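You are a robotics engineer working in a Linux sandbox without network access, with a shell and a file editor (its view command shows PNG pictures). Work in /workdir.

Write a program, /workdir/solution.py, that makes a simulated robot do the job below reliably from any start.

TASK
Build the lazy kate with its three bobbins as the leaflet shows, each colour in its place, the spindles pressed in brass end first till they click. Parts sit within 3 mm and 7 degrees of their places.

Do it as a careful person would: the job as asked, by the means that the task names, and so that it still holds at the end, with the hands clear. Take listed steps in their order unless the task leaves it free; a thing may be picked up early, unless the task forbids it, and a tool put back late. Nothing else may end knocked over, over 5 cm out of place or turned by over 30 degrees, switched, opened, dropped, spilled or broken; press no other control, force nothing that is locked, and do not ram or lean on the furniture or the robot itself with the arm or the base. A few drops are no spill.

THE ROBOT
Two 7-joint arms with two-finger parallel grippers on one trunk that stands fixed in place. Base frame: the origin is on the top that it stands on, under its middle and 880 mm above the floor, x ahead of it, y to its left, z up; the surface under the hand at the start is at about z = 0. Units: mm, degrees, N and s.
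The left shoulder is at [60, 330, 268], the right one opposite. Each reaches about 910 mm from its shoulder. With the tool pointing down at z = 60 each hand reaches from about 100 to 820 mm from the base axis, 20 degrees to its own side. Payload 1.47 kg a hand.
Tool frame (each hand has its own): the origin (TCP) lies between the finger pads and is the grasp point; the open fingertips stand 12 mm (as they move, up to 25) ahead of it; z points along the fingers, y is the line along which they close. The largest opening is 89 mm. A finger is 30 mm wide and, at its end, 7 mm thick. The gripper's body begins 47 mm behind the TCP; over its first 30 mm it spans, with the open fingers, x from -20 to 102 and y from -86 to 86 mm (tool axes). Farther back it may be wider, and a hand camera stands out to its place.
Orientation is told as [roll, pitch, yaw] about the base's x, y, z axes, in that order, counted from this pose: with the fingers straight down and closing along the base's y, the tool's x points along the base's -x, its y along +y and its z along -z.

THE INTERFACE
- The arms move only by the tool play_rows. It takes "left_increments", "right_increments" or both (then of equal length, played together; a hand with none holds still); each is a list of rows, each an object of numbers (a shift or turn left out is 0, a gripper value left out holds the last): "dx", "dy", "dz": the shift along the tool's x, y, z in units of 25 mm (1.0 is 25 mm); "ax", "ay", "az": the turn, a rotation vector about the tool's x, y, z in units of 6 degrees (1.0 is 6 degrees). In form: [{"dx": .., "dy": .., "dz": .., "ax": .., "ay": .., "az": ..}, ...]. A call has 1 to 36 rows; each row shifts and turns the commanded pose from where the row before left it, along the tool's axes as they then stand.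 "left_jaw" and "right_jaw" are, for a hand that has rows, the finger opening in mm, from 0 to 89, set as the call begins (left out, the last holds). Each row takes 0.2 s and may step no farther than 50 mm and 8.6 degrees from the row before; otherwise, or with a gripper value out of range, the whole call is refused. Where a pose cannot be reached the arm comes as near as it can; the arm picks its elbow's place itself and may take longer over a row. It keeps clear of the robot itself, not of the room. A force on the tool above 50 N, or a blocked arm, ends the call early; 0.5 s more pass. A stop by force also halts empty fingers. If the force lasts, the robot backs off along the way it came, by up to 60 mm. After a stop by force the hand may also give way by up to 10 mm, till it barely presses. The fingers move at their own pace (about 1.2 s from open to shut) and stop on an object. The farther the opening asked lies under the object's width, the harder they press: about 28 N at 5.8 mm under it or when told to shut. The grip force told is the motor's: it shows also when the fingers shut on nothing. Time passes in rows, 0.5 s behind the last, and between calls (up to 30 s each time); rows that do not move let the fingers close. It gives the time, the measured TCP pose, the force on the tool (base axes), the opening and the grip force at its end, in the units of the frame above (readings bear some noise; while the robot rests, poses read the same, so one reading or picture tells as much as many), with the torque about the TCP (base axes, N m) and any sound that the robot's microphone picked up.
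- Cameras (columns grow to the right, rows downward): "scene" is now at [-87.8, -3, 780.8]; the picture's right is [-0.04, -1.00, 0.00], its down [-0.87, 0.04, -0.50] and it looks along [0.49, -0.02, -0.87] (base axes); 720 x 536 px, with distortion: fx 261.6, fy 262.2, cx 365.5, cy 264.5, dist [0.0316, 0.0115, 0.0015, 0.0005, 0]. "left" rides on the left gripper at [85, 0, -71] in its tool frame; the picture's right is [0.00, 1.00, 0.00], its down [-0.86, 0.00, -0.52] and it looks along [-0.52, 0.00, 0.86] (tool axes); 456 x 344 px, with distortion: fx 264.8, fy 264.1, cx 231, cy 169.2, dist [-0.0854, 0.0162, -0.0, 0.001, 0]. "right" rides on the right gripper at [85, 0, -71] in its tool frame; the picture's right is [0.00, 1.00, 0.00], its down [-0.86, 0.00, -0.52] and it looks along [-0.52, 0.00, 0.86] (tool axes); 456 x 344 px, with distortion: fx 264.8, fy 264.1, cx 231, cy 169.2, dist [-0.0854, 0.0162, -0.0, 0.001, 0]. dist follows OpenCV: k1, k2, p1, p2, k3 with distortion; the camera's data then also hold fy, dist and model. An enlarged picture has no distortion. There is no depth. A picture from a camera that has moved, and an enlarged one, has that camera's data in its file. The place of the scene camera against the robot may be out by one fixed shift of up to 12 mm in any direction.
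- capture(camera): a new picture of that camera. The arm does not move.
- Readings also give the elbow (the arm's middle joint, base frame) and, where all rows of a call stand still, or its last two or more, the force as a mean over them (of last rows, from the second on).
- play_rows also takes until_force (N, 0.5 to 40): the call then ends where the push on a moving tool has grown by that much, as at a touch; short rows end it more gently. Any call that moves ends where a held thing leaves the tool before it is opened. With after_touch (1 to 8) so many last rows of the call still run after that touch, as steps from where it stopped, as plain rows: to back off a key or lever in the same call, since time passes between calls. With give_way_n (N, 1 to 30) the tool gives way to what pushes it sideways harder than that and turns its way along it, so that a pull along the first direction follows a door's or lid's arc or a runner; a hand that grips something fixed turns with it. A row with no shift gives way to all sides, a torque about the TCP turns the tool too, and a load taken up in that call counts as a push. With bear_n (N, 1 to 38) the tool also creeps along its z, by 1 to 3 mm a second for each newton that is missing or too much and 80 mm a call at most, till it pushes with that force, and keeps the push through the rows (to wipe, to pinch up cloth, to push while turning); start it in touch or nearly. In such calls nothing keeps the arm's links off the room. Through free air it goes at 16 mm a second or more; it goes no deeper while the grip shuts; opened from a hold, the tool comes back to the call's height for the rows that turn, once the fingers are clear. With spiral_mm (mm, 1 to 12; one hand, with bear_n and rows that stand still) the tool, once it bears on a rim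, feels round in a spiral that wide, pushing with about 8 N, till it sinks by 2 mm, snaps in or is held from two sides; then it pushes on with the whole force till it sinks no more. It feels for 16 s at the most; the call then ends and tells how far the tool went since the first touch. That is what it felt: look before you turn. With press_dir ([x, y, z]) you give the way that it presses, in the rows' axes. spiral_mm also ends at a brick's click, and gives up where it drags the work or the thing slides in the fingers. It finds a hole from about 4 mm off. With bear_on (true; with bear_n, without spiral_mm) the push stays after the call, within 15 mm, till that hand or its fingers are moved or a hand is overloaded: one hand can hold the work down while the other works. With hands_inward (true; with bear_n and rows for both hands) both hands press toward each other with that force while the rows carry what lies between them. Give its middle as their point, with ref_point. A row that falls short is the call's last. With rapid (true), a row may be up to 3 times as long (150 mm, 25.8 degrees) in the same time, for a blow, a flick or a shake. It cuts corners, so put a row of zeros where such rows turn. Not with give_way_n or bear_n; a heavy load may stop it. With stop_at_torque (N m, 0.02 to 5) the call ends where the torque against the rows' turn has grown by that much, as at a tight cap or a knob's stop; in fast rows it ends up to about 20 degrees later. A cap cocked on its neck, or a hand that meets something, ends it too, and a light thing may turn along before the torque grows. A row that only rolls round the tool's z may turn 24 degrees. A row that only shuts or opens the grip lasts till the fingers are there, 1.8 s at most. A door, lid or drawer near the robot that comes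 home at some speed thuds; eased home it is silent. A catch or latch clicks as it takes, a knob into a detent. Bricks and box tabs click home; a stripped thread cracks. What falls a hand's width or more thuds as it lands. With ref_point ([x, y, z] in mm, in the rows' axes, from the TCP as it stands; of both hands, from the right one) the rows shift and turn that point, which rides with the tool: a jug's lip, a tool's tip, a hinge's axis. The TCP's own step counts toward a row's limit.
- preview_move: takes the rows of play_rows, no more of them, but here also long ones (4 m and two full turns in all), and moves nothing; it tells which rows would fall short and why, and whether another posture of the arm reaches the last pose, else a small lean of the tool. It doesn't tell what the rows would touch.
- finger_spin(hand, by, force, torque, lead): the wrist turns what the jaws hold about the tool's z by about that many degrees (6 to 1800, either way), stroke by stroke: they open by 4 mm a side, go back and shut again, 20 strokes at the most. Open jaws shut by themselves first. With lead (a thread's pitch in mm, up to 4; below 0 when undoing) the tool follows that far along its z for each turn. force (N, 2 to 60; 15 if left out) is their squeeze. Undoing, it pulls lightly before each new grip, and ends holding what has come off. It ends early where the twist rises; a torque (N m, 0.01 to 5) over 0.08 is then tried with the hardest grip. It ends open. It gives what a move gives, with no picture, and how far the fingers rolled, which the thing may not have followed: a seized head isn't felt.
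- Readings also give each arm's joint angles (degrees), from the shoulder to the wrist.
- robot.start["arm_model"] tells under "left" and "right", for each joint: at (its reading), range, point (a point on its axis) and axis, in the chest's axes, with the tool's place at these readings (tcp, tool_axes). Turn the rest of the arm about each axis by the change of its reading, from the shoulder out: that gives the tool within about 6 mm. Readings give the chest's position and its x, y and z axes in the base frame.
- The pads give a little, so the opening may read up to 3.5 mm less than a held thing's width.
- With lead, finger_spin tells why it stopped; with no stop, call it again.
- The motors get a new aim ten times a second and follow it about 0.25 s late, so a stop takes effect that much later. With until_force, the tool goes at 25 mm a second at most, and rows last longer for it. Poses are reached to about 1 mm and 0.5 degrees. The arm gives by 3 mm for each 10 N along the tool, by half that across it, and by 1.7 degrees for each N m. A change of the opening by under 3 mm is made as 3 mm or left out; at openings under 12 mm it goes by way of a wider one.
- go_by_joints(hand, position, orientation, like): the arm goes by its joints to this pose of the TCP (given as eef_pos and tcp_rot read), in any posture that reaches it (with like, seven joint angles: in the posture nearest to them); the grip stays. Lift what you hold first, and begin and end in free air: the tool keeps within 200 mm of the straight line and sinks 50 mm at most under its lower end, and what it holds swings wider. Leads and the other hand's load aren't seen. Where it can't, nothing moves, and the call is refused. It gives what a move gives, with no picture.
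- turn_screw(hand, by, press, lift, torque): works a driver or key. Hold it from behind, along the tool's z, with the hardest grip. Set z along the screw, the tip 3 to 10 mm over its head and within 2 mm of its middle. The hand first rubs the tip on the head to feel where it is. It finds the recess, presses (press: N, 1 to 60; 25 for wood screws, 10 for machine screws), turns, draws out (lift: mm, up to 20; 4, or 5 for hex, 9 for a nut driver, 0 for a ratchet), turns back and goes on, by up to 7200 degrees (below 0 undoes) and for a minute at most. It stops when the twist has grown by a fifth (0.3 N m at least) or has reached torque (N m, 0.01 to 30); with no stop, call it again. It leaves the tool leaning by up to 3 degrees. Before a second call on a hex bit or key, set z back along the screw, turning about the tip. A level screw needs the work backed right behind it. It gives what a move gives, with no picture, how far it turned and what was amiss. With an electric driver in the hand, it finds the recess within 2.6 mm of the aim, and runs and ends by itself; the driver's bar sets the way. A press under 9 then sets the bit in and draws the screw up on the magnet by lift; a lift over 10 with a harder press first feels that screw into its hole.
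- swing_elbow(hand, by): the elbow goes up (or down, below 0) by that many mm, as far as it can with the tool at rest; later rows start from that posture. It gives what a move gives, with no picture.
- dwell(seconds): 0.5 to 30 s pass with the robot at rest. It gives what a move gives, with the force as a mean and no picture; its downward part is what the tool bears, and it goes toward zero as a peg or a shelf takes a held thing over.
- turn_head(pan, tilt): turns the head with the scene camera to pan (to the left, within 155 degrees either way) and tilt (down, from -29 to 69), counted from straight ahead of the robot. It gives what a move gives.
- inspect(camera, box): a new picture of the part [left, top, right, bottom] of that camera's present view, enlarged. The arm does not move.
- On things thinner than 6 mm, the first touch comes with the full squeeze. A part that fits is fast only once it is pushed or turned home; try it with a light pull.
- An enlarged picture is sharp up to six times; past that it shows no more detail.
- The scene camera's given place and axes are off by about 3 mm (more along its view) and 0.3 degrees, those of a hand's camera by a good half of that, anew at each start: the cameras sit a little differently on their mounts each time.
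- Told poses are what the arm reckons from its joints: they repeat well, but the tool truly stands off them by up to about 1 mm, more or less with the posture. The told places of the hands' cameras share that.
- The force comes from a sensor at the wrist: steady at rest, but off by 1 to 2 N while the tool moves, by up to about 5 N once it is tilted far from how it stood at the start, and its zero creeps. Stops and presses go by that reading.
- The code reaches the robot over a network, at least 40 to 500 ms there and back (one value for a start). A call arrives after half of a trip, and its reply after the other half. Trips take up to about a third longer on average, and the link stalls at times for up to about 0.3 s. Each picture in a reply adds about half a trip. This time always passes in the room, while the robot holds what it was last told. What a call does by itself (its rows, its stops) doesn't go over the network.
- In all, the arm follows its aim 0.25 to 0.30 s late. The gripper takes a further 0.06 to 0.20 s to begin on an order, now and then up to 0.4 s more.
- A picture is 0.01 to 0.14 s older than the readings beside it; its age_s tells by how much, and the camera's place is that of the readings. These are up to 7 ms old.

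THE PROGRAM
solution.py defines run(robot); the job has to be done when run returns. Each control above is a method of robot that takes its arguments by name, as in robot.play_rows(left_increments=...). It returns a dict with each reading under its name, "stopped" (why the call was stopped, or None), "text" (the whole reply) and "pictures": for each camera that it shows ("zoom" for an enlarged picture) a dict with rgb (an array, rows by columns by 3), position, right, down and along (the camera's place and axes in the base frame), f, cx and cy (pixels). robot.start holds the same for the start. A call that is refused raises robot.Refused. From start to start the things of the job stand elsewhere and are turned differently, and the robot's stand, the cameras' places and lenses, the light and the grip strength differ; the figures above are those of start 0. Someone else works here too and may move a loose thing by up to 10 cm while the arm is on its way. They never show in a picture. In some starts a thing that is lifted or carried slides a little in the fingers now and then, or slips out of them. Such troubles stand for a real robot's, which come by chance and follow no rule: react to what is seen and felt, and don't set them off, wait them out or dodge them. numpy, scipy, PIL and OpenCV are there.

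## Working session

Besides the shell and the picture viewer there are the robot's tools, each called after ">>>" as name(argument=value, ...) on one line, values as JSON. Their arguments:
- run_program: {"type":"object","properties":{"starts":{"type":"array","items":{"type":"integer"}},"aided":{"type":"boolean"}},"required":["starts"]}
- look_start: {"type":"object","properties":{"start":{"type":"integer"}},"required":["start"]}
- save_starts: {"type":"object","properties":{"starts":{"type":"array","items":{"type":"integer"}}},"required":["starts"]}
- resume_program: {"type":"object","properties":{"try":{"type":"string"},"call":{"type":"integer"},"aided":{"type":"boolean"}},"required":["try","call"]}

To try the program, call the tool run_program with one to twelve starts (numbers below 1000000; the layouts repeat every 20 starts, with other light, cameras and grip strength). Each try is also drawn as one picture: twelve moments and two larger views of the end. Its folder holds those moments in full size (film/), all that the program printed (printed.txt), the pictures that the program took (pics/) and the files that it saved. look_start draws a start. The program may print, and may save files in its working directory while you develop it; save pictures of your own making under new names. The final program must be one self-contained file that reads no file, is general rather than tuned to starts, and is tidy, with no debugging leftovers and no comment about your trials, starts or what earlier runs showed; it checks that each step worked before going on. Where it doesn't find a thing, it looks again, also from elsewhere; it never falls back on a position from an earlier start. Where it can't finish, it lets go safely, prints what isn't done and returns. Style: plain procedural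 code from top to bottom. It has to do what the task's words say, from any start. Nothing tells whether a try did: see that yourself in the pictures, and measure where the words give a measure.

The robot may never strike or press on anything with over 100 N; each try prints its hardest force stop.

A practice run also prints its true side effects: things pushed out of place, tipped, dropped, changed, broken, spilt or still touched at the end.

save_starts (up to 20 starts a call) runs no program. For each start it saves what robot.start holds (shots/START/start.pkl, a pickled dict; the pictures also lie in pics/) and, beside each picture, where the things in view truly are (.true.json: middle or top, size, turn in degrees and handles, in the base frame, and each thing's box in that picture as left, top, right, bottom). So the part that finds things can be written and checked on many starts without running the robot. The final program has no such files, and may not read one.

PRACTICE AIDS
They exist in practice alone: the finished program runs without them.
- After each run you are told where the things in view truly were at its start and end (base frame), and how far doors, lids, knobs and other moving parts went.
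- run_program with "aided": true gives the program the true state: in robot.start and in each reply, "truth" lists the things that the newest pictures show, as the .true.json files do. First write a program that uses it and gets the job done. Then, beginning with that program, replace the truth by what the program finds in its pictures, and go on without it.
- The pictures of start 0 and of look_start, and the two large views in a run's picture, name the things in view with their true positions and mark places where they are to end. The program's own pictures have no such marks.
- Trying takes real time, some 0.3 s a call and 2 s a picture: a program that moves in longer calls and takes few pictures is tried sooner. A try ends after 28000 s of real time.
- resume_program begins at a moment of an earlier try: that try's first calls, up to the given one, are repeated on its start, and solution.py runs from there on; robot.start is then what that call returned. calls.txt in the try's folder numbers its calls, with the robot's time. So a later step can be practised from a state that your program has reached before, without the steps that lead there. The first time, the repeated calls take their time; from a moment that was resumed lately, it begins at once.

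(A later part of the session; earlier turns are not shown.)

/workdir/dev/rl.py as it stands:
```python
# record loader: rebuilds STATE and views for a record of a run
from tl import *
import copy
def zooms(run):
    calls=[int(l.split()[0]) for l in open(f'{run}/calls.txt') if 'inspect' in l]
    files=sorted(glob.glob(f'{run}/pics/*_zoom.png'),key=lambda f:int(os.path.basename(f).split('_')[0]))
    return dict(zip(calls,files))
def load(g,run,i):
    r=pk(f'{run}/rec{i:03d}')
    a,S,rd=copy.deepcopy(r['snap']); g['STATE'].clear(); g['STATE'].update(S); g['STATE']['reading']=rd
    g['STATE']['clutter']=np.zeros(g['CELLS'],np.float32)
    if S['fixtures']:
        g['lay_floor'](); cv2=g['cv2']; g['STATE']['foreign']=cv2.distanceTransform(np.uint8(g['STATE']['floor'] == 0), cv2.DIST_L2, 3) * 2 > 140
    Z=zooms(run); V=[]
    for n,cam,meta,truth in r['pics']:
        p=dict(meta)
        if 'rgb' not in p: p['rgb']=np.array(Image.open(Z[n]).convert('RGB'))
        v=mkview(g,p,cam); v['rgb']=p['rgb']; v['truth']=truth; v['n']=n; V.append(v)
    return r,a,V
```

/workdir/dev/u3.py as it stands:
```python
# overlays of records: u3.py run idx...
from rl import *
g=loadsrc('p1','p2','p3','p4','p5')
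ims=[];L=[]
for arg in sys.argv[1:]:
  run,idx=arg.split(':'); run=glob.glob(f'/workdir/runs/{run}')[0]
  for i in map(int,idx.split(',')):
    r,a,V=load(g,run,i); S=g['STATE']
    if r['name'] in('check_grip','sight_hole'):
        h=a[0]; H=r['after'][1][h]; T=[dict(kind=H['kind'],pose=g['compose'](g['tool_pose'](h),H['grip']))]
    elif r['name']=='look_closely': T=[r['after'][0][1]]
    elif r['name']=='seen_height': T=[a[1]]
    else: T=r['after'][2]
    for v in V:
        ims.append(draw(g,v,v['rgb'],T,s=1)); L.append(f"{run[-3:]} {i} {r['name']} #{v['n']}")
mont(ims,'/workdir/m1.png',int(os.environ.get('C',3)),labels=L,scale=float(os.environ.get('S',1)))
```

```bash
cd /workdir; awk '/JOB pad/{c++} c>=3' runs/028_start316/log.txt | cut -c1-210 | head -75
```

```text
=== JOB pad None [ 266.  -170.2   42. ] t=290.2 wall=689
first_in_reach[25] #171 (0.0s): right [ 477.4 -494.5   35.1] lean,yaw [-0. 20.  0.] 0 cost 49.9 open 48 rise None
   #173 t=295.3 r n=15 p=[ 477.6 -494.9  219.6] r=[0.1, 20.0, 0.2] F=[0.0, -0.1, -0.2] w=47.7 
   #174 t=300.9 r n=24 g p=[ 478.3 -493.9  116.6] r=[0.0, 20.0, 0.1] F=[0.3, 0.2, -0.1] w=47.7 
   #177 t=305.1 r n=6 p=[ 478.3 -444.5  175.8] r=[-0.2, 20.0, 0.1] F=[0.2, 0.1, -0.3] w=47.7 
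look_closely[25] #174 (1.6s): pad  [ 479.5 -599.5   16.3] tilt 74.8 q=0.42 | err [ 215.5 -515.5  -25.7] true tilt 0
first_in_reach[26] #178 (0.0s): right [ 490.3 -599.4   34.9] lean,yaw [-0.1 30.   0. ] -180 cost 53.3 open 48 rise None
   #180 t=312.0 r n=24 p=[ 491.9 -599.7  190.3] r=[-0.3, -30.0, -179.6] F=[0.2, 0.4, 0.0] w=47.7 
   #181 t=316.5 r n=18 g p=[ 492.1 -599.   116.3] r=[-0.4, -30.1, -179.4] F=[-0.1, 0.3, 0.0] w=47.7 
   #182 t=317.5 r n=1 p=[ 492.  -599.   116.4] r=[-0.4, -30.1, -179.4] F=[0.2, 0.1, 0.1] w=47.7 
   #183 t=319.0 r n=20 g p=[ 492.7 -599.6  110.1] r=[-0.4, -30.1, -179.4] F=[0.2, 0.4, 0.3] w=47.7 stopped in row 4 (right hand): the force on the tool changed by as muc
   #184 t=320.1 r n=1 p=[ 491.6 -599.3  111.2] r=[-0.4, -30.1, -179.4] F=[0.2, 0.1, -0.3] w=47.7 
   #185 t=321.1 r n=1 p=[ 491.8 -599.4  111.3] r=[-0.4, -30.1, -179.4] F=[0.2, 0.2, -0.1] w=47.7 
   #186 t=322.2 r n=1 p=[ 491.8 -599.6  117.5] r=[-0.4, -30.0, -179.4] F=[0.3, 0.3, -0.3] w=47.7 
!! the fingers didn't get the pad
   #187 t=325.6 r n=13 p=[ 491.6 -598.5  295.2] r=[-0.4, -30.0, -179.4] F=[-0.1, 0.4, -0.2] w=47.7 
   #188 t=329.4 go_by_joints 
survey[26] #188 (0.8s): base [246.  -85.2  25. ] missing [] odd pulley purple [383.6 362.2  17.6] tilt 21.5 q=0.47 | err [ 2.6 -1.8  0.6] true tilt 21; pad  [ 479.5 -599.5   16.3] tilt 74.8 q=0.42 | err [ 215.5
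first_in_reach[27] #191 (0.0s): right [ 493.4 -599.4   32.8] lean,yaw [-0.1 40.   0. ] 0 cost 60.2 open 48 rise None
   #193 t=335.0 r n=10 p=[ 493.6 -596.3  185.5] r=[0.2, 39.2, 0.2] F=[-0.1, 0.9, 0.1] w=47.7 
   #194 t=336.2 r n=1 p=[ 492.2 -598.6  183.7] r=[0.2, 39.7, 0.2] F=[0.3, 0.8, 0.2] w=47.7 
   #195 t=340.4 r n=17 g p=[ 492.2 -598.6  115.5] r=[0.2, 39.8, 0.1] F=[-0.2, 0.4, 0.0] w=47.7 
look_closely[27] #195 (1.1s): pad  [ 483.  -441.9   15.9] tilt 90.0 q=0.69 | err [ 219.  -357.9  -26.1] true tilt 0
first_in_reach[28] #197 (0.0s): None
!! no hand finds room at the pad and reaches it
   #198 t=344.8 r n=14 p=[ 491.3 -599.4  189.9] r=[0.2, 39.8, -0.3] F=[-0.1, -0.1, -0.1] w=47.7  right hand out of reach, approached as far as the arm can: row 7 (row 7: joint 7 at its end (1 is at the shoul
   #199 t=345.8 r n=1 p=[ 490.2 -598.6  190.1] r=[0.2, 39.8, -0.3] F=[0.1, 0.9, -0.2] w=47.7  right hand out of reach, approached as far as the arm can: row 1 (row 1: joint 7 at its end (1 is at the shoul
   #200 t=347.1 r n=8 p=[ 488.6 -598.9  197.1] r=[0.2, 40.3, -0.8] F=[0.0, 0.5, 0.1] w=47.7  right hand out of reach, approached as far as the arm can: row 2 (row 2: joint 7 at its end (1 is at the shoul
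   #201 t=348.1 r n=1 p=[ 487.7 -599.2  197.2] r=[0.9, 40.3, -0.9] F=[-0.1, 0.5, -0.1] w=47.7  right hand out of reach, approached as far as the arm can: row 1 (row 1: joint 7 at its end (1 is at the shoul
   #202 t=349.3 r n=8 p=[ 486.4 -600.3  203.7] r=[0.9, 40.3, -1.3] F=[-0.1, 0.6, 0.1] w=47.7  right hand out of reach, approached as far as the arm can: row 2 (row 2: joint 7 at its end (1 is at the shoul
   #203 t=350.4 r n=1 p=[ 485.6 -599.6  203.5] r=[1.5, 40.8, -0.9] F=[-0.1, 0.6, -0.1] w=47.7  right hand out of reach, approached as far as the arm can: row 1 (row 1: joint 7 at its end (1 is at the shoul
   #204 t=351.6 r n=7 p=[ 483.1 -600.1  211.9] r=[1.5, 40.8, -1.6] F=[0.0, 0.6, 0.1] w=47.7  right hand out of reach, approached as far as the arm can: row 2 (row 2: joint 7 at its end (1 is at the shoul
   #205 t=352.6 r n=1 p=[ 483.3 -600.   211.5] r=[1.6, 40.9, -1.6] F=[0.0, 0.6, 0.0] w=47.7  right hand out of reach, approached as far as the arm can: row 1 (row 1: joint 7 at its end (1 is at the shoul
!! the right hand doesn't come up
   #206 t=353.9 r n=7 p=[ 481.2 -600.9  218.1] r=[2.2, 41.2, -1.9] F=[0.1, 0.5, -0.3] w=47.7  right hand out of reach, approached as far as the arm can: row 2 (row 2: joint 7 at its end (1 is at the shoul
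   #207 t=354.9 r n=1 p=[ 480.  -601.   218.3] r=[2.1, 41.3, -2.0] F=[-0.3, 0.5, -0.1] w=47.7  right hand out of reach, approached as far as the arm can: row 1 (row 1: joint 7 at its end (1 is at the shoul
   #208 t=355.9 r n=6 p=[ 479.3 -600.8  222.6] r=[2.2, 41.2, -2.4] F=[0.0, 0.2, -0.1] w=47.7  right hand out of reach, approached as far as the arm can: row 1 (row 1: joint 7 at its end (1 is at the shoul
   #209 t=357.1 r n=1 p=[ 478.9 -600.9  222.5] r=[2.8, 41.8, -2.0] F=[-0.1, 0.4, -0.2] w=47.7  right hand out of reach, approached as far as the arm can: row 1 (row 1: joint 7 at its end (1 is at the shoul
   #210 t=358.1 r n=6 p=[ 477.8 -600.4  227.2] r=[2.8, 41.7, -2.5] F=[0.0, 0.4, -0.1] w=47.7  right hand out of reach, approached as far as the arm can: row 1 (row 1: joint 7 at its end (1 is at the shoul
   #211 t=359.2 r n=1 p=[ 477.7 -600.5  227. ] r=[2.8, 41.8, -2.5] F=[0.1, 0.3, 0.0] w=47.7  right hand out of reach, approached as far as the arm can: row 1 (row 1: joint 7 at its end (1 is at the shoul
   #212 t=360.2 r n=5 p=[ 476.7 -599.4  231.6] r=[2.8, 41.7, -2.5] F=[-0.1, 0.6, -0.1] w=47.7  right hand out of reach, approached as far as the arm can: row 1 (row 1: joint 7 at its end (1 is at the shoul
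   #213 t=361.2 r n=1 p=[ 476.6 -599.4  231.3] r=[2.8, 41.8, -2.5] F=[-0.1, 0.5, 0.0] w=47.7  right hand out of reach, approached as far as the arm can: row 1 (row 1: joint 7 at its end (1 is at the shoul
!! the right hand doesn't come up
   #214 t=362.3 r n=5 p=[ 476.6 -599.5  234.4] r=[2.8, 41.8, -2.5] F=[-0.1, 0.3, -0.2] w=47.7  right hand out of reach, approached as far as the arm can: row 1 (row 1: joint 7 at its end (1 is at the shoul
   #215 t=363.3 r n=1 p=[ 476.7 -599.4  234.2] r=[2.8, 41.8, -2.5] F=[0.0, 0.6, -0.3] w=47.7  right hand out of reach, approached as far as the arm can: row 1 (row 1: joint 7 at its end (1 is at the shoul
   #216 t=364.4 r n=5 p=[ 475.7 -599.3  237.8] r=[2.8, 41.8, -2.5] F=[-0.3, 0.5, -0.1] w=47.7  right hand out of reach, approached as far as the arm can: row 1 (row 1: joint 7 at its end (1 is at the shoul
   #217 t=365.4 r n=1 p=[ 475.7 -599.3  237.6] r=[2.8, 41.8, -2.5] F=[0.0, 0.4, 0.1] w=47.7  right hand out of reach, approached as far as the arm can: row 1 (row 1: joint 7 at its end (1 is at the shoul
   #218 t=366.4 r n=5 p=[ 475.6 -598.2  240.4] r=[2.8, 41.8, -2.5] F=[-0.1, 0.3, -0.1] w=47.7  right hand out of reach, approached as far as the arm can: row 1 (row 1: joint 7 at its end (1 is at the shoul
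   #219 t=367.5 r n=1 p=[ 475.6 -598.3  240.3] r=[2.8, 41.8, -2.5] F=[-0.2, 0.3, -0.1] w=47.7  right hand out of reach, approached as far as the arm can: row 1 (row 1: joint 7 at its end (1 is at the shoul
   #220 t=368.5 r n=4 p=[ 475.6 -598.4  242.3] r=[2.8, 41.8, -2.5] F=[-0.2, 0.5, 0.0] w=47.7  right hand out of reach, approached as far as the arm can: row 1 (row 1: joint 7 at its end (1 is at the shoul
   #221 t=369.6 r n=1 p=[ 475.6 -598.5  242.2] r=[2.8, 41.8, -2.5] F=[-0.1, 0.5, 0.0] w=47.7  right hand out of reach, approached as far as the arm can: row 1 (row 1: joint 7 at its end (1 is at the shoul
survey[28] #213 (0.0s): raised
!! the right hand doesn't come up
   #222 t=370.6 r n=4 p=[ 475.6 -598.3  243.5] r=[2.8, 41.8, -2.5] F=[0.0, 0.8, -0.2] w=47.7  right hand out of reach, approached as far as the arm can: row 1 (row 1: joint 7 at its end (1 is at the shoul
   #223 t=371.6 r n=1 p=[ 475.6 -598.4  243.4] r=[2.8, 41.8, -2.5] F=[-0.2, 0.6, -0.2] w=47.7  right hand out of reach, approached as far as the arm can: row 1 (row 1: joint 7 at its end (1 is at the shoul
   #224 t=372.7 r n=4 p=[ 475.6 -598.4  243.4] r=[2.8, 41.8, -2.5] F=[0.0, 0.7, -0.1] w=47.7  right hand out of reach, approached as far as the arm can: row 1 (row 1: joint 7 at its end (1 is at the shoul
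   #225 t=373.7 r n=1 p=[ 475.6 -598.4  243.4] r=[2.8, 41.8, -2.5] F=[0.0, 0.8, -0.2] w=47.7  right hand out of reach, approached as far as the arm can: row 1 (row 1: joint 7 at its end (1 is at the shoul
   #226 t=374.8 r n=4 p=[ 475.6 -598.4  243.4] r=[2.8, 41.8, -2.5] F=[-0.2, 0.5, 0.0] w=47.7  right hand out of reach, approached as far as the arm can: row 1 (row 1: joint 7 at its end (1 is at the shoul
   #227 t=375.8 r n=1 p=[ 475.6 -598.4  243.4] r=[2.8, 41.8, -2.5] F=[0.1, 0.8, 0.1] w=47.7  right hand out of reach, approached as far as the arm can: row 1 (row 1: joint 7 at its end (1 is at the shoul
   #228 t=376.8 r n=4 p=[ 475.6 -598.4  243.4] r=[2.8, 41.8, -2.5] F=[-0.1, 0.5, -0.2] w=47.7  right hand out of reach, approached as far as the arm can: row 1 (row 1: joint 7 at its end (1 is at the shoul
   #229 t=377.9 r n=1 p=[ 475.6 -598.4  243.4] r=[2.8, 41.8, -2.5] F=[0.1, 0.7, -0.2] w=47.7  right hand out of reach, approached as far as the arm can: row 1 (row 1: joint 7 at its end (1 is at the shoul
!! the right hand doesn't come up
   #230 t=378.9 r n=4 p=[ 475.6 -598.4  243.4] r=[2.8, 41.8, -2.5] F=[-0.1, 0.6, 0.0] w=47.7  right hand out of reach, approached as far as the arm can: row 1 (row 1: joint 7 at its end (1 is at the shoul
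   #231 t=380.0 r n=1 p=[ 475.6 -598.4  243.4] r=[2.8, 41.8, -2.5] F=[-0.2, 0.5, -0.1] w=47.7  right hand out of reach, approached as far as the arm can: row 1 (row 1: joint 7 at its end (1 is at the shoul
   #232 t=381.0 r n=4 p=[ 475.6 -598.4  243.4] r=[2.8, 41.8, -2.5] F=[-0.1, 0.7, -0.2] w=47.7  right hand out of reach, approached as far as the arm can: row 1 (row 1: joint 7 at its end (1 is at the shoul
   #233 t=382.0 r n=1 p=[ 475.6 -598.4  243.4] r=[2.8, 41.8, -2.5] F=[-0.2, 0.7, -0.2] w=47.7  right hand out of reach, approached as far as the arm can: row 1 (row 1: joint 7 at its end (1 is at the shoul
   #234 t=383.1 r n=4 p=[ 475.6 -598.4  243.4] r=[2.8, 41.8, -2.5] F=[0.1, 0.6, 0.1] w=47.7  right hand out of reach, approached as far as the arm can: row 1 (row 1: joint 7 at its end (1 is at the shoul
   #235 t=384.1 r n=1 p=[ 475.6 -598.4  243.4] r=[2.8, 41.8, -2.5] F=[0.0, 0.6, -0.2] w=47.7  right hand out of reach, approached as far as the arm can: row 1 (row 1: joint 7 at its end (1 is at the shoul
   #236 t=385.2 r n=4 p=[ 475.6 -598.4  243.4] r=[2.8, 41.8, -2.5] F=[-0.1, 0.6, 0.0] w=47.7  right hand out of reach, approached as far as the arm can: row 1 (row 1: joint 7 at its end (1 is at the shoul
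   #237 t=386.2 r n=1 p=[ 475.6 -598.4  243.4] r=[2.8, 41.8, -2.5] F=[-0.2, 0.7, -0.1] w=47.7  right hand out of reach, approached as far as the arm can: row 1 (row 1: joint 7 at its end (1 is at the shoul
!! the right hand doesn't come up
!! Not built in: pad, teal pulley, orange pulley, purple pulley, teal core, orange core, purple core, teal disc, orange disc, purple disc, bar, knob, knob, knob, post
END 386.2 wall=825
```

```bash
cd /workdir && awk '/JOB pad/{c++} c>=1 && c<3' runs/028_start316/log.txt | grep -v "^   #" | cut -c1-330; grep -m1 "^survey" runs/028_start316/log.txt | cut -c1-400; cd dev; C=3 python3 u3.py '028*316:21,25,27'
```

```text
=== JOB pad None [266.   -0.2  42. ] t=190.2 wall=445
first_in_reach[15] #118 (0.0s): right [366.4 -50.3  37.6] lean,yaw [ 0. -0.  0.] -60 cost -15.9 open 48 rise None
look_closely[15] #120 (0.3s): pad  [365.7 -50.3  16. ] tilt 0.0 q=0.54 | err [ 0.7 -0.3  0. ] true tilt 0
first_in_reach[16] #121 (0.0s): right [365.7 -50.3  37.6] lean,yaw [ 0. -0.  0.] -59 cost -20.9 open 48 rise None
!! the fingers didn't get the pad
survey[16] #129 (4.4s): base [246.  -85.2  25. ] missing [] odd pulley purple [383.6 362.2  17.6] tilt 21.5 q=0.47 | err [ 2.6 -1.8  0.6] true tilt 21; pad  [ 470.1 -494.6   14.8] tilt 54.6 q=0.69 | err [ 271.1 -200.6   -1.2] true tilt 0
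first_in_reach[17] #132 (0.0s): right [ 371.1 -136.9   37.6] lean,yaw [ 0. -0.  0.] -60 cost -10.8 open 48 rise None
look_closely[17] #134 (0.2s): pad  [ 370.5 -137.3   16. ] tilt 0.0 q=0.59 | err [ 0.5 -0.3  0. ] true tilt 0
first_in_reach[18] #135 (0.0s): right [ 370.5 -137.3   37.6] lean,yaw [ 0. -0.  0.] -60 cost -21.0 open 48 rise None
first_in_reach[18] #140 (0.0s): right [266.6  -1.2 132.5] lean,yaw [-0.2 -0.1  0. ] -60 cost 34.8 open None rise 69.61250305175781
check_grip[18] #142 (0.1s): pad  [266.9  -0.3 192.8] tilt 0.1 q=0.24 | err [-0.1 -0.3  0.8] true tilt 0 grip [ 1.3  0.2 20.5] up [-0.2 -0. ]
check_grip[19] #147 (0.2s): pad  [265.8   0.6 111.6] tilt 6.4 q=0.07 | err [ 0.8 -0.4  0.6] true tilt 7 grip [ 1.2  0.2 19.9] up [-6.5 -0. ]
seen_height[20] #150 (0.2s): 1.1260435662100932 pad  [266.   -0.2  42. ] tilt 0.0 q=0.00 | err [ 1.  -1.2  0. ] true tilt 0
=== JOB pad None [266.  -85.2  42. ] t=253.6 wall=596
first_in_reach[21] #151 (0.0s): right [ 200.1 -292.5   41.2] lean,yaw [ 9.2 17.8 -0. ] -27 cost 0.7 open 48 rise None
look_closely[21] #153 (0.2s): pad  [ 199.7 -294.1   16. ] tilt 0.0 q=0.58 | err [ 0.7 -0.1  0. ] true tilt 0
first_in_reach[22] #154 (0.0s): right [ 199.6 -294.    41.2] lean,yaw [ 9.2 17.8 -0. ] -27 cost -5.0 open 48 rise None
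first_in_reach[22] #160 (0.0s): right [265.8 -84.9 130.1] lean,yaw [16.7 10.8 -0. ] -57 cost 31.9 open None rise 62.41496276855469
check_grip[22] #162 (0.2s): pad  [265.9 -84.  194.6] tilt 0.3 q=0.24 | err [-0.1 -0.   1.6] true tilt 1 grip [-8.4  0.1 22.7] up [19.5  0. ]
check_grip[23] #167 (0.1s): pad  [265.6 -83.6 105.7] tilt 0.3 q=0.18 | err [0.6 0.4 1.7] true tilt 1 grip [-8.1  0.5 22.5] up [19.5  0. ]
seen_height[24] #170 (0.2s): 1.1575464137907616 pad  [266.  -85.2  42. ] tilt 0.0 q=0.00 | err [ 2.  -1.2  0. ] true tilt 0
survey[1] #25 (13.2s): base [246.  -85.2  25. ] missing [] odd pulley purple [383.6 362.2  17.6] tilt 21.5 q=0.47 | err [ 2.6 -1.8  0.6] true tilt 21
```

View /workdir/m1.png

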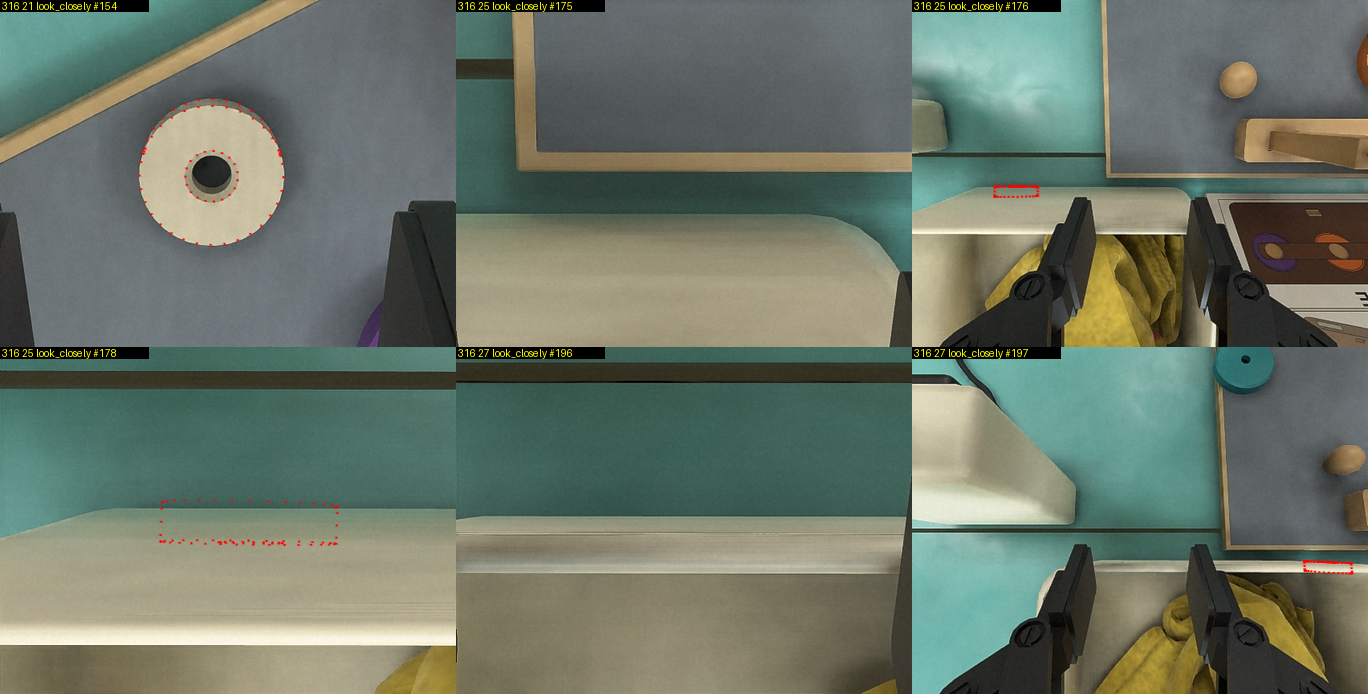

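```bash
cd /workdir/dev; cp ../m1.png ../m2.png; C=2 S=1 python3 u3.py '028*316:16'
```

```text
(no output)
```

View /workdir/m1.png

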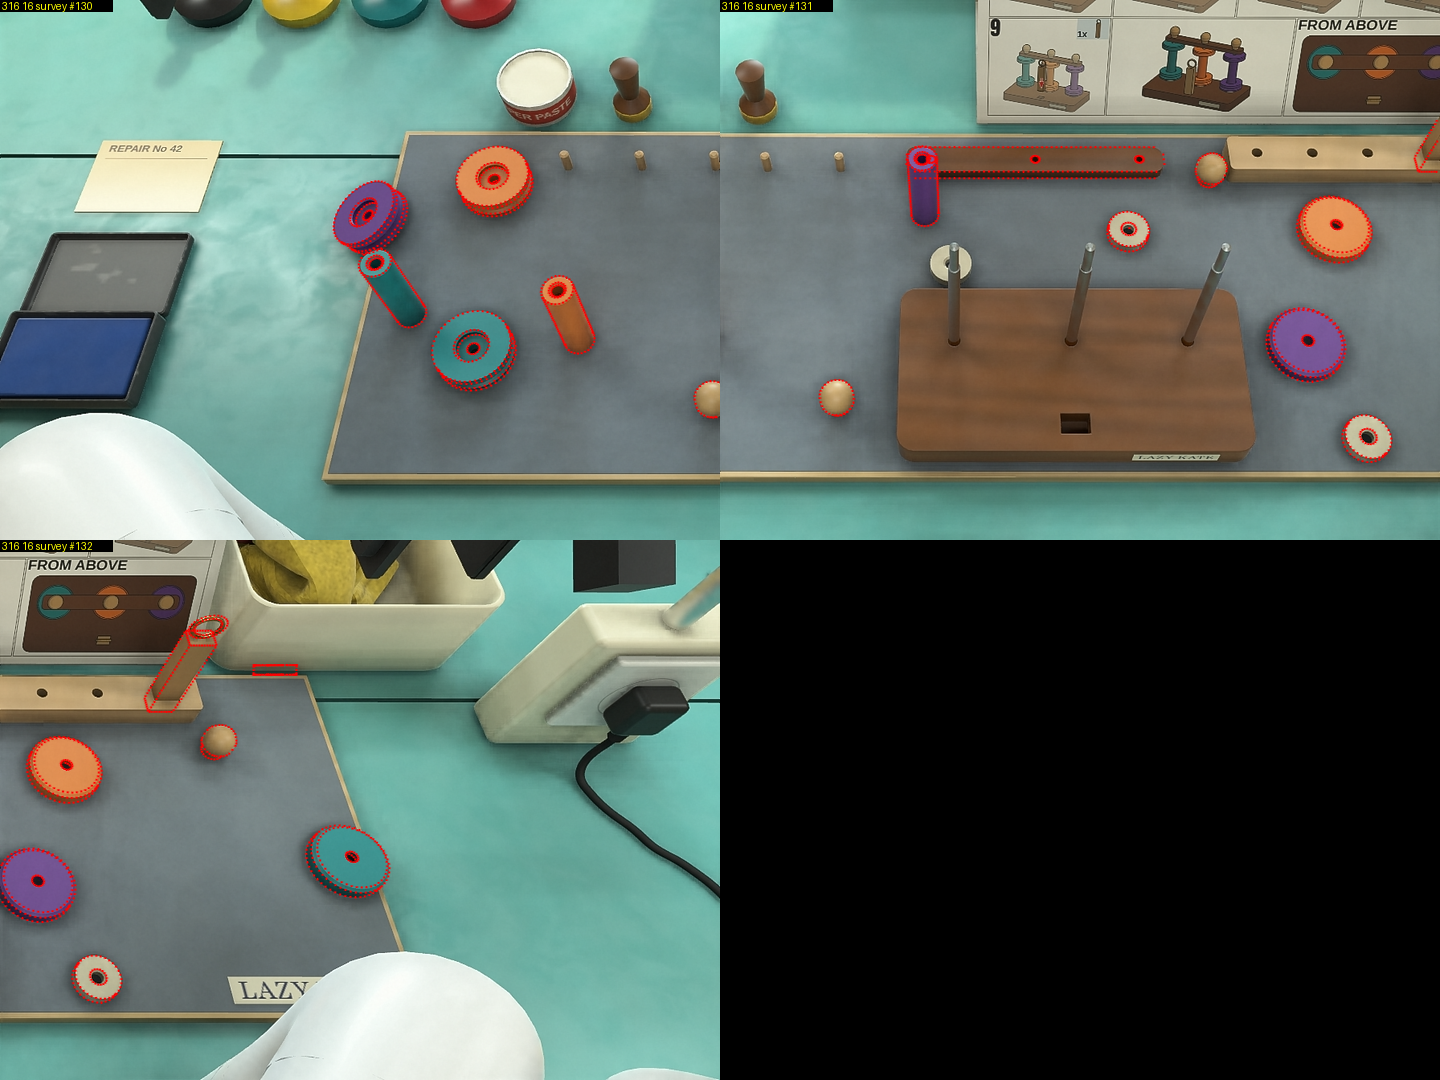

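```bash
cd /workdir && awk '/JOB spindle/{c++} c>=1' runs/028_start309/log.txt | grep -v "^   #" | cut -c1-200 | head -70
```

```text
=== JOB spindle None [264.8 150.5 100. ] t=42.3 wall=106
first_in_reach[2] #27 (0.0s): right [432.5 -92.8 130. ] lean,yaw [-0.  0.  0.] -60 cost -10.8 open 24 rise None
look_closely[2] #29 (0.1s): spindle  [435.1 -94.9  94. ] tilt 0.4 q=0.52
first_in_reach[3] #30 (0.0s): right [434.9 -94.9 130. ] lean,yaw [ 0.  0. -0.] -65 cost -20.7 open 24 rise None
first_in_reach[3] #35 (0.0s): right [264.8 150.6 134.7] lean,yaw [ 0.1  0.1 -0. ] -65 cost 9.2 open None rise 0.0
check_grip[3] #37 (0.3s): spindle  [264.9 149.4 132.6] tilt 0.1 q=0.25 grip [-0.7 -0.6 34.7] up [-0.  -0.3]
sight_hole[4] #39 (0.0s): touch=False offset [-0.2  0.3  0. ] grip [-0.2 -0.5 34.7] up [-0.  -0.3]
sight_hole[5] #43 (0.0s): touch=True offset [-0.5  0.3  0. ] grip [ 0.3 -1.1 40.1] up [-0.  -0.3]
sight_hole[6] #49 (0.1s): touch=True offset [-0.2  0.2  0. ] grip [ 0.3 -0.9 40.1] up [-0.  -0.3]
sight_hole[7] #53 (0.0s): touch=True offset [0.1 0.2 0. ] grip [ 0.5 -0.9 40.3] up [-0.  -0.3]
check_grip[8] #58 (0.3s): spindle  [265.  148.  134.2] tilt 1.0 q=0.32 grip [-0.9 -0.3 40.3] up [ 0.8 -0.4]
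sight_hole[9] #60 (0.0s): touch=False offset [-0.9  0.7  0. ] grip [-0.9 -0.6 40.3] up [ 0.8 -0.4]
press_in[10] #69 (0.0s): False
check_grip[10] #81 (0.3s): spindle  [265.3 149.3 146.1] tilt 0.6 q=0.29 grip [-2.8 -0.9 40.3] up [1.4 0.1]
sight_hole[11] #83 (0.0s): touch=False offset [-0.2  0.   0. ] grip [-1.9 -0.6 40.3] up [1.4 0.1]
press_in[12] #86 (0.0s): False
check_grip[12] #97 (0.2s): spindle  [264.1 151.1 146.6] tilt 0.2 q=0.26 grip [-2.8 -0.5 40.3] up [ 1.9 -0. ]
sight_hole[13] #99 (0.0s): touch=False offset [-0.1  0.3  0. ] grip [-2.2 -0.8 40.3] up [ 1.9 -0. ]
press_in[14] #102 (0.0s): False
check_grip[14] #115 (0.2s): spindle  [266.6 150.4 145.7] tilt 0.8 q=0.27 grip [-4.9 -1.2 40.2] up [1.4 0.4]
sight_hole[15] #117 (0.0s): touch=False offset [-0.   0.2  0. ] grip [-4.7 -0.9 40.2] up [1.4 0.4]
press_in[16] #120 (0.0s): False
check_grip[16] #131 (0.2s): spindle  [266.2 149.4 146.3] tilt 0.5 q=0.33 grip [-5.3 -0.8 40.2] up [1.3 0. ]
sight_hole[17] #133 (0.0s): touch=False offset [0.1 0.7 0. ] grip [-3.8 -0.7 40.2] up [1.3 0. ]
press_in[18] #139 (0.1s): False
check_grip[18] #152 (0.3s): spindle  [264.7 149.6 144.6] tilt 0.4 q=0.28 grip [-6.6 -0.4 40.1] up [2.2 0.4]
sight_hole[19] #154 (0.1s): touch=False offset [0.2 0.2 0. ] grip [-6.1 -1.1 40.1] up [2.2 0.4]
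press_in[20] #158 (0.0s): False
check_grip[20] #170 (0.3s): spindle  [267.3 151.6 145.5] tilt 0.5 q=0.33 grip [-7.1 -1.1 40.1] up [2.1 0.4]
sight_hole[21] #172 (0.0s): touch=False offset [0.  0.6 0. ] grip [-6.9 -1.2 40.1] up [2.1 0.4]
press_in[22] #177 (0.0s): False
!! the spindle doesn't go in
put_down[22] #189 (0.3s): raised
!! the spindle slipped out of the fingers
survey[22] #193 (4.2s): base [244.8  65.5  25. ] missing [] odd pulley teal [351.3 358.3  20. ] tilt 0.0 q=0.44 | err [-0.7 -1.7  0. ] true tilt 0; pulley orange [391.4 504.4  20.7] tilt 164.5 q=0.35 
first_in_reach[23] #196 (0.0s): right [ 352.9 -262.4  126. ] lean,yaw [ 0. -0.  0.] -60 cost -10.8 open 24 rise None
look_closely[23] #198 (9.2s): raised
!! the spindle isn't where it was
survey[24] #204 (0.8s): base [244.8  65.5  25. ] missing [] odd pulley teal [351.3 358.3  20. ] tilt 0.0 q=0.44 | err [-0.7 -1.7  0. ] true tilt 0; pulley orange [391.4 504.4  20.7] tilt 164.5 q=0.35 
first_in_reach[25] #207 (0.0s): right [ 352.9 -262.4  126. ] lean,yaw [ 0. -0.  0.] -30 cost -10.6 open 24 rise None
look_closely[25] #209 (9.3s): raised
!! the spindle isn't where it was
survey[26] #215 (12.0s): base [244.8  65.5  25. ] missing [('spindle', None)] odd pulley teal [351.3 358.3  20. ] tilt 0.0 q=0.44 | err [-0.7 -1.7  0. ] true tilt 0; pulley orange [391.4 504.4  20.7] 
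first_in_reach[27] #218 (0.0s): right [ 432.7 -137.5  130. ] lean,yaw [-0. -0.  0.] -60 cost -10.8 open 24 rise None
look_closely[27] #220 (0.0s): spindle  [ 435.  -139.9   94. ] tilt 0.3 q=0.53
first_in_reach[28] #221 (0.0s): right [ 434.8 -139.8  130. ] lean,yaw [ 0.  0. -0.] -63 cost -20.8 open 24 rise None
first_in_reach[28] #226 (0.0s): right [264.6 150.9 134.5] lean,yaw [ 0.4  0.2 -0. ] -63 cost 9.1 open None rise 0.0
!! the spindle slipped out of the fingers
survey[28] #230 (13.2s): base [244.8  65.5  25. ] missing [('spindle', None)] odd pulley teal [351.3 358.3  20. ] tilt 0.0 q=0.44 | err [-0.7 -1.7  0. ] true tilt 0; pulley orange [391.4 504.4  20.7] 
first_in_reach[29] #233 (0.0s): left [374.6  51.6  37.9] lean,yaw [-0.  0.  0.] 118 cost 92.3 open 24 rise None
look_closely[29] #235 (2.0s): spindle  [379.8  40.6  16. ] tilt 90.0 q=0.61
first_in_reach[30] #238 (0.0s): left [408.7 -14.2  38. ] lean,yaw [-0.  0.  0.] 118 cost 29.7 open 16 rise None
check_grip[30] #245 (0.2s): spindle  [370.5   0.3 329.1] tilt 45.3 q=0.24 grip [-61.4   0.6  21.7] up [-57.3   0.1]
hand_over[31] #244 (0.3s): right
first_in_reach[31] #252 (0.0s): right [264.8 150.4 134.8] lean,yaw [-0.1 -0.1  0. ] -61 cost 9.6 open None rise 0.0
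check_grip[31] #254 (0.2s): spindle  [263.6 149.1 131.9] tilt 0.8 q=0.28 grip [-0.9 -0.5 34.8] up [ 0.4 -0.2]
sight_hole[32] #256 (0.0s): touch=False offset [0.4 0.4 0. ] grip [-0.8 -0.7 34.8] up [ 0.4 -0.2]
sight_hole[33] #261 (0.0s): touch=True offset [0.8 0.7 0. ] grip [-0.5 -0.4 33.9] up [ 0.4 -0.2]
press_in[34] #266 (0.0s): True
seen_height[34] #274 (0.1s): -0.48209484074183706 spindle  [264.8 150.5 100. ] tilt 0.0 q=0.00
=== JOB spindle None [264.8  65.5 100. ] t=402.8 wall=1104
first_in_reach[35] #275 (0.0s): right [ 432.8 -182.   130. ] lean,yaw [ 0. -0.  0.] -60 cost -16.0 open 24 rise None
look_closely[35] #277 (0.1s): spindle  [ 435.2 -184.9   94. ] tilt 0.4 q=0.51
first_in_reach[36] #278 (0.0s): right [ 435.  -184.9  130. ] lean,yaw [-0.  0.  0.] -56 cost -20.8 open 24 rise None
first_in_reach[36] #283 (0.0s): right [264.9  65.4 136. ] lean,yaw [ 0.1  0.1 -0. ] -56 cost 4.0 open None rise 0.0
check_grip[36] #285 (0.3s): spindle  [264.6  64.4 134.4] tilt 0.2 q=0.23 grip [-0.9 -0.8 36. ] up [ 0.1 -0.2]
sight_hole[37] #287 (0.0s): touch=False offset [0.2 0.6 0. ] grip [-0.7 -0.2 36. ] up [ 0.1 -0.2]
sight_hole[38] #292 (0.0s): touch=True offset [-0.1  1.   0. ] grip [-0.2 -0.6 35.1] up [ 0.1 -0.2]
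press_in[39] #297 (0.0s): True
seen_height[39] #304 (0.1s): -0.7060241436566628 spindle  [264.8  65.5 100. ] tilt 0.0 q=0.00
```

```bash
cd /workdir && awk '/JOB spindle/{c++} c>=1' runs/028_start309/log.txt | sed -n 9,82p | cut -c1-150; grep -A8 "doesn't go in" runs/028_start309/log.txt | cut -c1-220; cd dev; C=4 S=0.8 python3 u3.py '028*309:3,4,5,6,7,9,11,13'
```

```text
   #35 t=75.0 r n=6 p=[435.  -95.2 210.9] r=[-0.2, -0.1, -65.4] F=[0.0, 0.5, -0.9] w=7.6 
first_in_reach[3] #35 (0.0s): right [264.8 150.6 134.7] lean,yaw [ 0.1  0.1 -0. ] -65 cost 9.2 open None rise 0.0
   #37 t=79.1 r n=15 p=[265.2 150.4 167.3] r=[-0.2, -0.1, -65.3] F=[0.0, 0.7, -0.7] w=7.6 
check_grip[3] #37 (0.3s): spindle  [264.9 149.4 132.6] tilt 0.1 q=0.25 grip [-0.7 -0.6 34.7] up [-0.  -0.3]
   #39 t=80.7 r n=1 p=[265.3 150.9 167. ] r=[-0.2, -0.2, -65.4] F=[0.4, 0.3, -0.3] w=7.6 
sight_hole[4] #39 (0.0s): touch=False offset [-0.2  0.3  0. ] grip [-0.2 -0.5 34.7] up [-0.  -0.3]
   #41 t=82.2 r n=2 p=[265.9 151.4 156.2] r=[-0.2, -0.1, -65.3] F=[-0.5, -0.3, 3.1] w=7.6 
   #42 t=83.1 r n=1 p=[265.4 151.  156.2] r=[-0.1, 0.0, -65.4] F=[0.1, 0.5, 3.3] w=7.6 
   #43 t=84.3 r n=8 g p=[265.6 151.3 156.1] r=[-0.2, 0.0, -65.4] F=[-0.5, 0.2, 0.7] w=7.6 stopped in row 2 (right hand): the force on the tool changed
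sight_hole[5] #43 (0.0s): touch=True offset [-0.5  0.3  0. ] grip [ 0.3 -1.1 40.1] up [-0.  -0.3]
   #45 t=85.6 r n=1 p=[265.6 150.2 164.2] r=[-0.2, -0.1, -65.4] F=[0.1, 0.6, -0.4] w=7.6 
   #46 t=86.6 r n=1 p=[265.3 150.6 161.2] r=[-0.2, -0.1, -65.4] F=[0.3, 0.4, -0.1] w=7.6 
   #47 t=87.5 r n=1 p=[265.2 150.5 161.2] r=[-0.2, -0.1, -65.4] F=[0.1, 0.5, 0.0] w=7.6 
   #48 t=88.4 r n=1 p=[265.4 151.3 161. ] r=[-0.3, -0.3, -65.4] F=[-0.1, -0.5, 0.0] w=7.6 
   #49 t=89.8 r n=8 g p=[265.3 151.3 156.1] r=[-0.2, -0.1, -65.4] F=[0.2, 0.5, 0.3] w=7.6 stopped in row 3 (right hand): the force on the tool changed
sight_hole[6] #49 (0.1s): touch=True offset [-0.2  0.2  0. ] grip [ 0.3 -0.9 40.1] up [-0.  -0.3]
   #51 t=91.0 r n=1 p=[265.4 150.9 164. ] r=[-0.2, -0.1, -65.4] F=[0.0, 0.3, -0.4] w=7.6 
   #52 t=92.0 r n=1 p=[265.9 151.  160.9] r=[-0.3, -0.1, -65.3] F=[0.7, 0.8, -0.3] w=7.6 
   #53 t=93.5 r n=8 g p=[266.2 151.3 156.3] r=[-0.4, -0.1, -65.3] F=[-0.1, 0.4, 1.0] w=7.6 stopped in row 3 (right hand): the force on the tool change
sight_hole[7] #53 (0.0s): touch=True offset [0.1 0.2 0. ] grip [ 0.5 -0.9 40.3] up [-0.  -0.3]
   #55 t=94.8 r n=1 p=[266.  151.  164.6] r=[-0.3, -0.1, -65.3] F=[0.4, 0.4, -0.5] w=7.6 
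   #56 t=95.7 r n=1 p=[265.1 149.5 161.3] r=[-0.2, 0.0, -65.3] F=[0.7, 1.2, 0.1] w=7.6 
   #57 t=97.1 r n=8 g p=[265.3 149.7 156.1] r=[-0.3, 0.0, -65.3] F=[0.3, 0.8, 0.5] w=7.6 stopped in row 3 (right hand): the force on the tool changed 
   #58 t=98.2 r n=2 p=[265.  149.  174.5] r=[-0.3, -0.1, -65.3] F=[0.5, 0.3, -0.8] w=7.6 
check_grip[8] #58 (0.3s): spindle  [265.  148.  134.2] tilt 1.0 q=0.32 grip [-0.9 -0.3 40.3] up [ 0.8 -0.4]
   #60 t=99.7 r n=1 p=[265.2 151.  173.9] r=[-0.6, 0.6, -65.3] F=[0.0, 0.2, -0.3] w=7.6 
sight_hole[9] #60 (0.0s): touch=False offset [-0.9  0.7  0. ] grip [-0.9 -0.6 40.3] up [ 0.8 -0.4]
   #62 t=101.2 r n=2 p=[266.1 153.2 170.7] r=[-0.5, 1.1, -65.3] F=[-1.1, -1.2, 12.9] w=7.6 
   #63 t=102.2 r n=1 p=[265.1 152.8 164.7] r=[-0.2, 1.4, -65.3] F=[-1.6, -0.4, 17.9] w=7.6 
   #64 t=103.2 r n=1 p=[266.3 151.3 161.6] r=[-0.3, 0.7, -65.1] F=[-1.5, -0.5, 18.6] w=7.6 
   #65 t=104.1 r n=1 p=[266.2 151.4 161.6] r=[-0.2, 0.7, -65.1] F=[-1.4, -0.8, 19.0] w=7.6 
   #66 t=105.0 r n=1 p=[265.5 151.2 161.6] r=[-0.1, 0.6, -65.1] F=[-0.9, -0.9, 18.8] w=7.6 
   #67 t=106.0 r n=1 p=[265.3 151.7 161.6] r=[-0.1, 0.5, -65.2] F=[-0.5, -1.6, 18.7] w=7.6 
   #68 t=106.9 r n=1 p=[265.4 151.8 161.5] r=[-0.1, 0.6, -65.1] F=[-1.1, -1.3, 19.0] w=7.6 
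   #69 t=108.9 r n=8 g p=[265.1 151.8 147.6] r=[0.0, 0.6, -65.2] F=[0.3, 0.0, 1.0] w=7.6 stopped in row 7 (right hand): the force on the tool changed 
   #70 t=109.9 r n=1 p=[265.1 152.  147.6] r=[-0.1, 0.6, -65.2] F=[0.0, -1.0, 3.8] w=7.6 
   #71 t=110.8 r n=1 p=[266.  152.1 147.5] r=[-0.5, 0.8, -65.3] F=[0.1, -1.6, 8.1] w=7.6 
   #72 t=111.8 r n=1 p=[266.1 152.2 147.5] r=[-0.5, 0.8, -65.4] F=[-0.4, -2.4, 11.1] w=7.6 
   #73 t=112.7 r n=1 p=[266.3 152.1 147.5] r=[-0.5, 0.9, -65.4] F=[-1.1, -3.2, 15.7] w=7.6 
   #74 t=113.6 r n=1 p=[266.  151.8 147.5] r=[-0.3, 1.0, -65.4] F=[-0.6, -3.3, 18.6] w=7.6 
   #75 t=114.6 r n=1 p=[266.  152.  147.5] r=[-0.3, 1.0, -65.4] F=[-0.9, -4.7, 23.3] w=7.6 
   #76 t=115.5 r n=1 p=[266.1 151.8 147.5] r=[-0.3, 1.1, -65.4] F=[-1.6, -4.9, 26.0] w=7.6 
   #77 t=116.4 r n=1 p=[265.7 152.3 147.5] r=[-0.2, 0.9, -65.0] F=[-1.8, -5.7, 30.5] w=7.6 
   #78 t=117.3 r n=1 p=[266.  152.4 147.4] r=[-0.3, 1.0, -64.9] F=[-2.7, -6.2, 33.4] w=7.6 
   #79 t=118.2 r n=1 p=[265.9 152.3 147.5] r=[-0.2, 1.0, -64.9] F=[0.3, 0.4, 0.7] w=7.6 
   #80 t=120.0 r n=5 g p=[265.4 152.5 159.2] r=[-0.3, 1.0, -64.9] F=[0.4, 0.7, -0.6] w=7.6 
press_in[10] #69 (0.0s): False
   #81 t=121.3 r n=3 p=[265.4 151.6 186.4] r=[-0.3, 1.0, -64.9] F=[0.5, 0.3, -0.6] w=7.6 
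check_grip[10] #81 (0.3s): spindle  [265.3 149.3 146.1] tilt 0.6 q=0.29 grip [-2.8 -0.9 40.3] up [1.4 0.1]
   #83 t=122.8 r n=1 p=[264.4 152.2 174.4] r=[-0.1, 1.4, -64.9] F=[0.2, 0.4, -0.1] w=7.6 
sight_hole[11] #83 (0.0s): touch=False offset [-0.2  0.   0. ] grip [-1.9 -0.6 40.3] up [1.4 0.1]
   #85 t=124.3 r n=2 p=[263.3 152.1 161.1] r=[-0.1, 1.4, -64.9] F=[0.3, 0.3, -0.6] w=7.6 
   #86 t=126.4 r n=8 g p=[263.9 151.8 147.4] r=[-0.1, 1.4, -64.9] F=[-0.5, 0.5, 0.9] w=7.6 stopped in row 7 (right hand): the force on the tool change
   #87 t=127.3 r n=1 p=[263.9 152.  147.4] r=[-0.2, 1.3, -64.9] F=[-0.4, -1.0, 4.0] w=7.6 
   #88 t=128.2 r n=1 p=[263.4 152.  147.4] r=[0.2, 1.3, -64.9] F=[-1.0, -3.3, 9.2] w=7.6 
   #89 t=129.1 r n=1 p=[263.8 152.2 147.4] r=[0.0, 1.3, -64.9] F=[-2.0, -4.3, 12.7] w=7.6 
   #90 t=130.0 r n=1 p=[263.5 152.5 147.4] r=[0.0, 1.2, -64.9] F=[-2.3, -6.2, 17.6] w=7.6 
   #91 t=131.0 r n=1 p=[263.6 152.4 147.4] r=[0.0, 1.3, -64.9] F=[-2.5, -6.4, 20.3] w=7.6 
   #92 t=131.9 r n=1 p=[264.2 152.2 147.5] r=[-0.1, 1.5, -64.9] F=[-3.2, -8.5, 25.4] w=7.6 
   #93 t=132.8 r n=1 p=[264.2 152.5 147.5] r=[0.0, 1.5, -65.0] F=[-3.0, -9.4, 28.8] w=7.6 
   #94 t=133.7 r n=1 p=[264.  152.6 147.4] r=[0.0, 1.6, -64.9] F=[-3.5, -9.5, 32.6] w=7.6 
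   #95 t=134.7 r n=1 p=[263.9 152.2 147.5] r=[0.1, 1.8, -65.0] F=[0.1, 0.4, 0.6] w=7.6 
   #96 t=136.4 r n=5 g p=[263.9 152.8 159.7] r=[0.1, 1.7, -64.9] F=[0.3, 0.5, 0.1] w=7.6 
press_in[12] #86 (0.0s): False
   #97 t=137.7 r n=3 p=[263.7 152.7 186.9] r=[0.1, 1.7, -64.9] F=[-0.2, 0.3, -0.4] w=7.6 
check_grip[12] #97 (0.2s): spindle  [264.1 151.1 146.6] tilt 0.2 q=0.26 grip [-2.8 -0.5 40.3] up [ 1.9 -0. ]
   #99 t=139.2 r n=1 p=[264.6 151.7 174.8] r=[0.3, 2.2, -64.9] F=[0.1, 0.5, -0.6] w=7.6 
sight_hole[13] #99 (0.0s): touch=False offset [-0.1  0.3  0. ] grip [-2.2 -0.8 40.3] up [ 1.9 -0. ]
   #101 t=140.7 r n=2 p=[265.5 152.7 161.3] r=[0.2, 2.1, -64.9] F=[0.2, 0.3, -0.4] w=7.6 
   #102 t=142.8 r n=8 g p=[265.  153.3 148. ] r=[0.2, 2.1, -64.9] F=[-0.1, 0.2, 1.1] w=7.6 stopped in row 7 (right hand): the force on the tool change
   #103 t=143.7 r n=1 p=[265.1 153.5 148. ] r=[0.2, 2.1, -64.9] F=[-0.5, 0.5, 3.4] w=7.6 
   #104 t=144.7 r n=1 p=[266.  154.1 148. ] r=[-0.2, 1.9, -64.9] F=[-1.7, -0.9, 8.1] w=7.6 
   #105 t=145.6 r n=1 p=[266.1 154.1 148. ] r=[-0.1, 1.9, -64.9] F=[-1.6, -1.2, 10.9] w=7.6 
   #106 t=146.5 r n=1 p=[265.8 153.8 148. ] r=[0.1, 2.0, -64.9] F=[-1.4, -1.5, 15.2] w=7.6 
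!! the spindle doesn't go in
   #191 t=237.1 r n=17 p=[ 353.9 -262.2  212.8] r=[-0.2, 2.1, -19.7] F=[0.1, 0.6, 0.0] w=0.0 stopped in row 17 (right hand): the held thing left the tool; the comm
put_down[22] #189 (0.3s): raised
!! the spindle slipped out of the fingers
   #192 t=239.0 r n=6 p=[ 354.1 -262.5  295.7] r=[-0.2, 2.1, -19.7] F=[-0.5, 0.3, 0.2] w=0.0 
   #193 t=240.6 go_by_joints 
survey[22] #193 (4.2s): base [244.8  65.5  25. ] missing [] odd pulley teal [351.3 358.3  20. ] tilt 0.0 q=0.44 | err [-0.7 -1.7  0. ] true tilt 0; pulley orange [391.4 504.4  20.7] tilt 164.5 q=0.35 | err [-3.6 -7.6  2.
first_in_reach[23] #196 (0.0s): right [ 352.9 -262.4  126. ] lean,yaw [ 0. -0.  0.] -60 cost -10.8 open 24 rise None
   #198 t=248.8 r n=8 p=[ 352.5 -262.3  207.1] r=[-0.3, 0.2, -60.3] F=[0.1, 0.5, 0.4] w=23.9 
```

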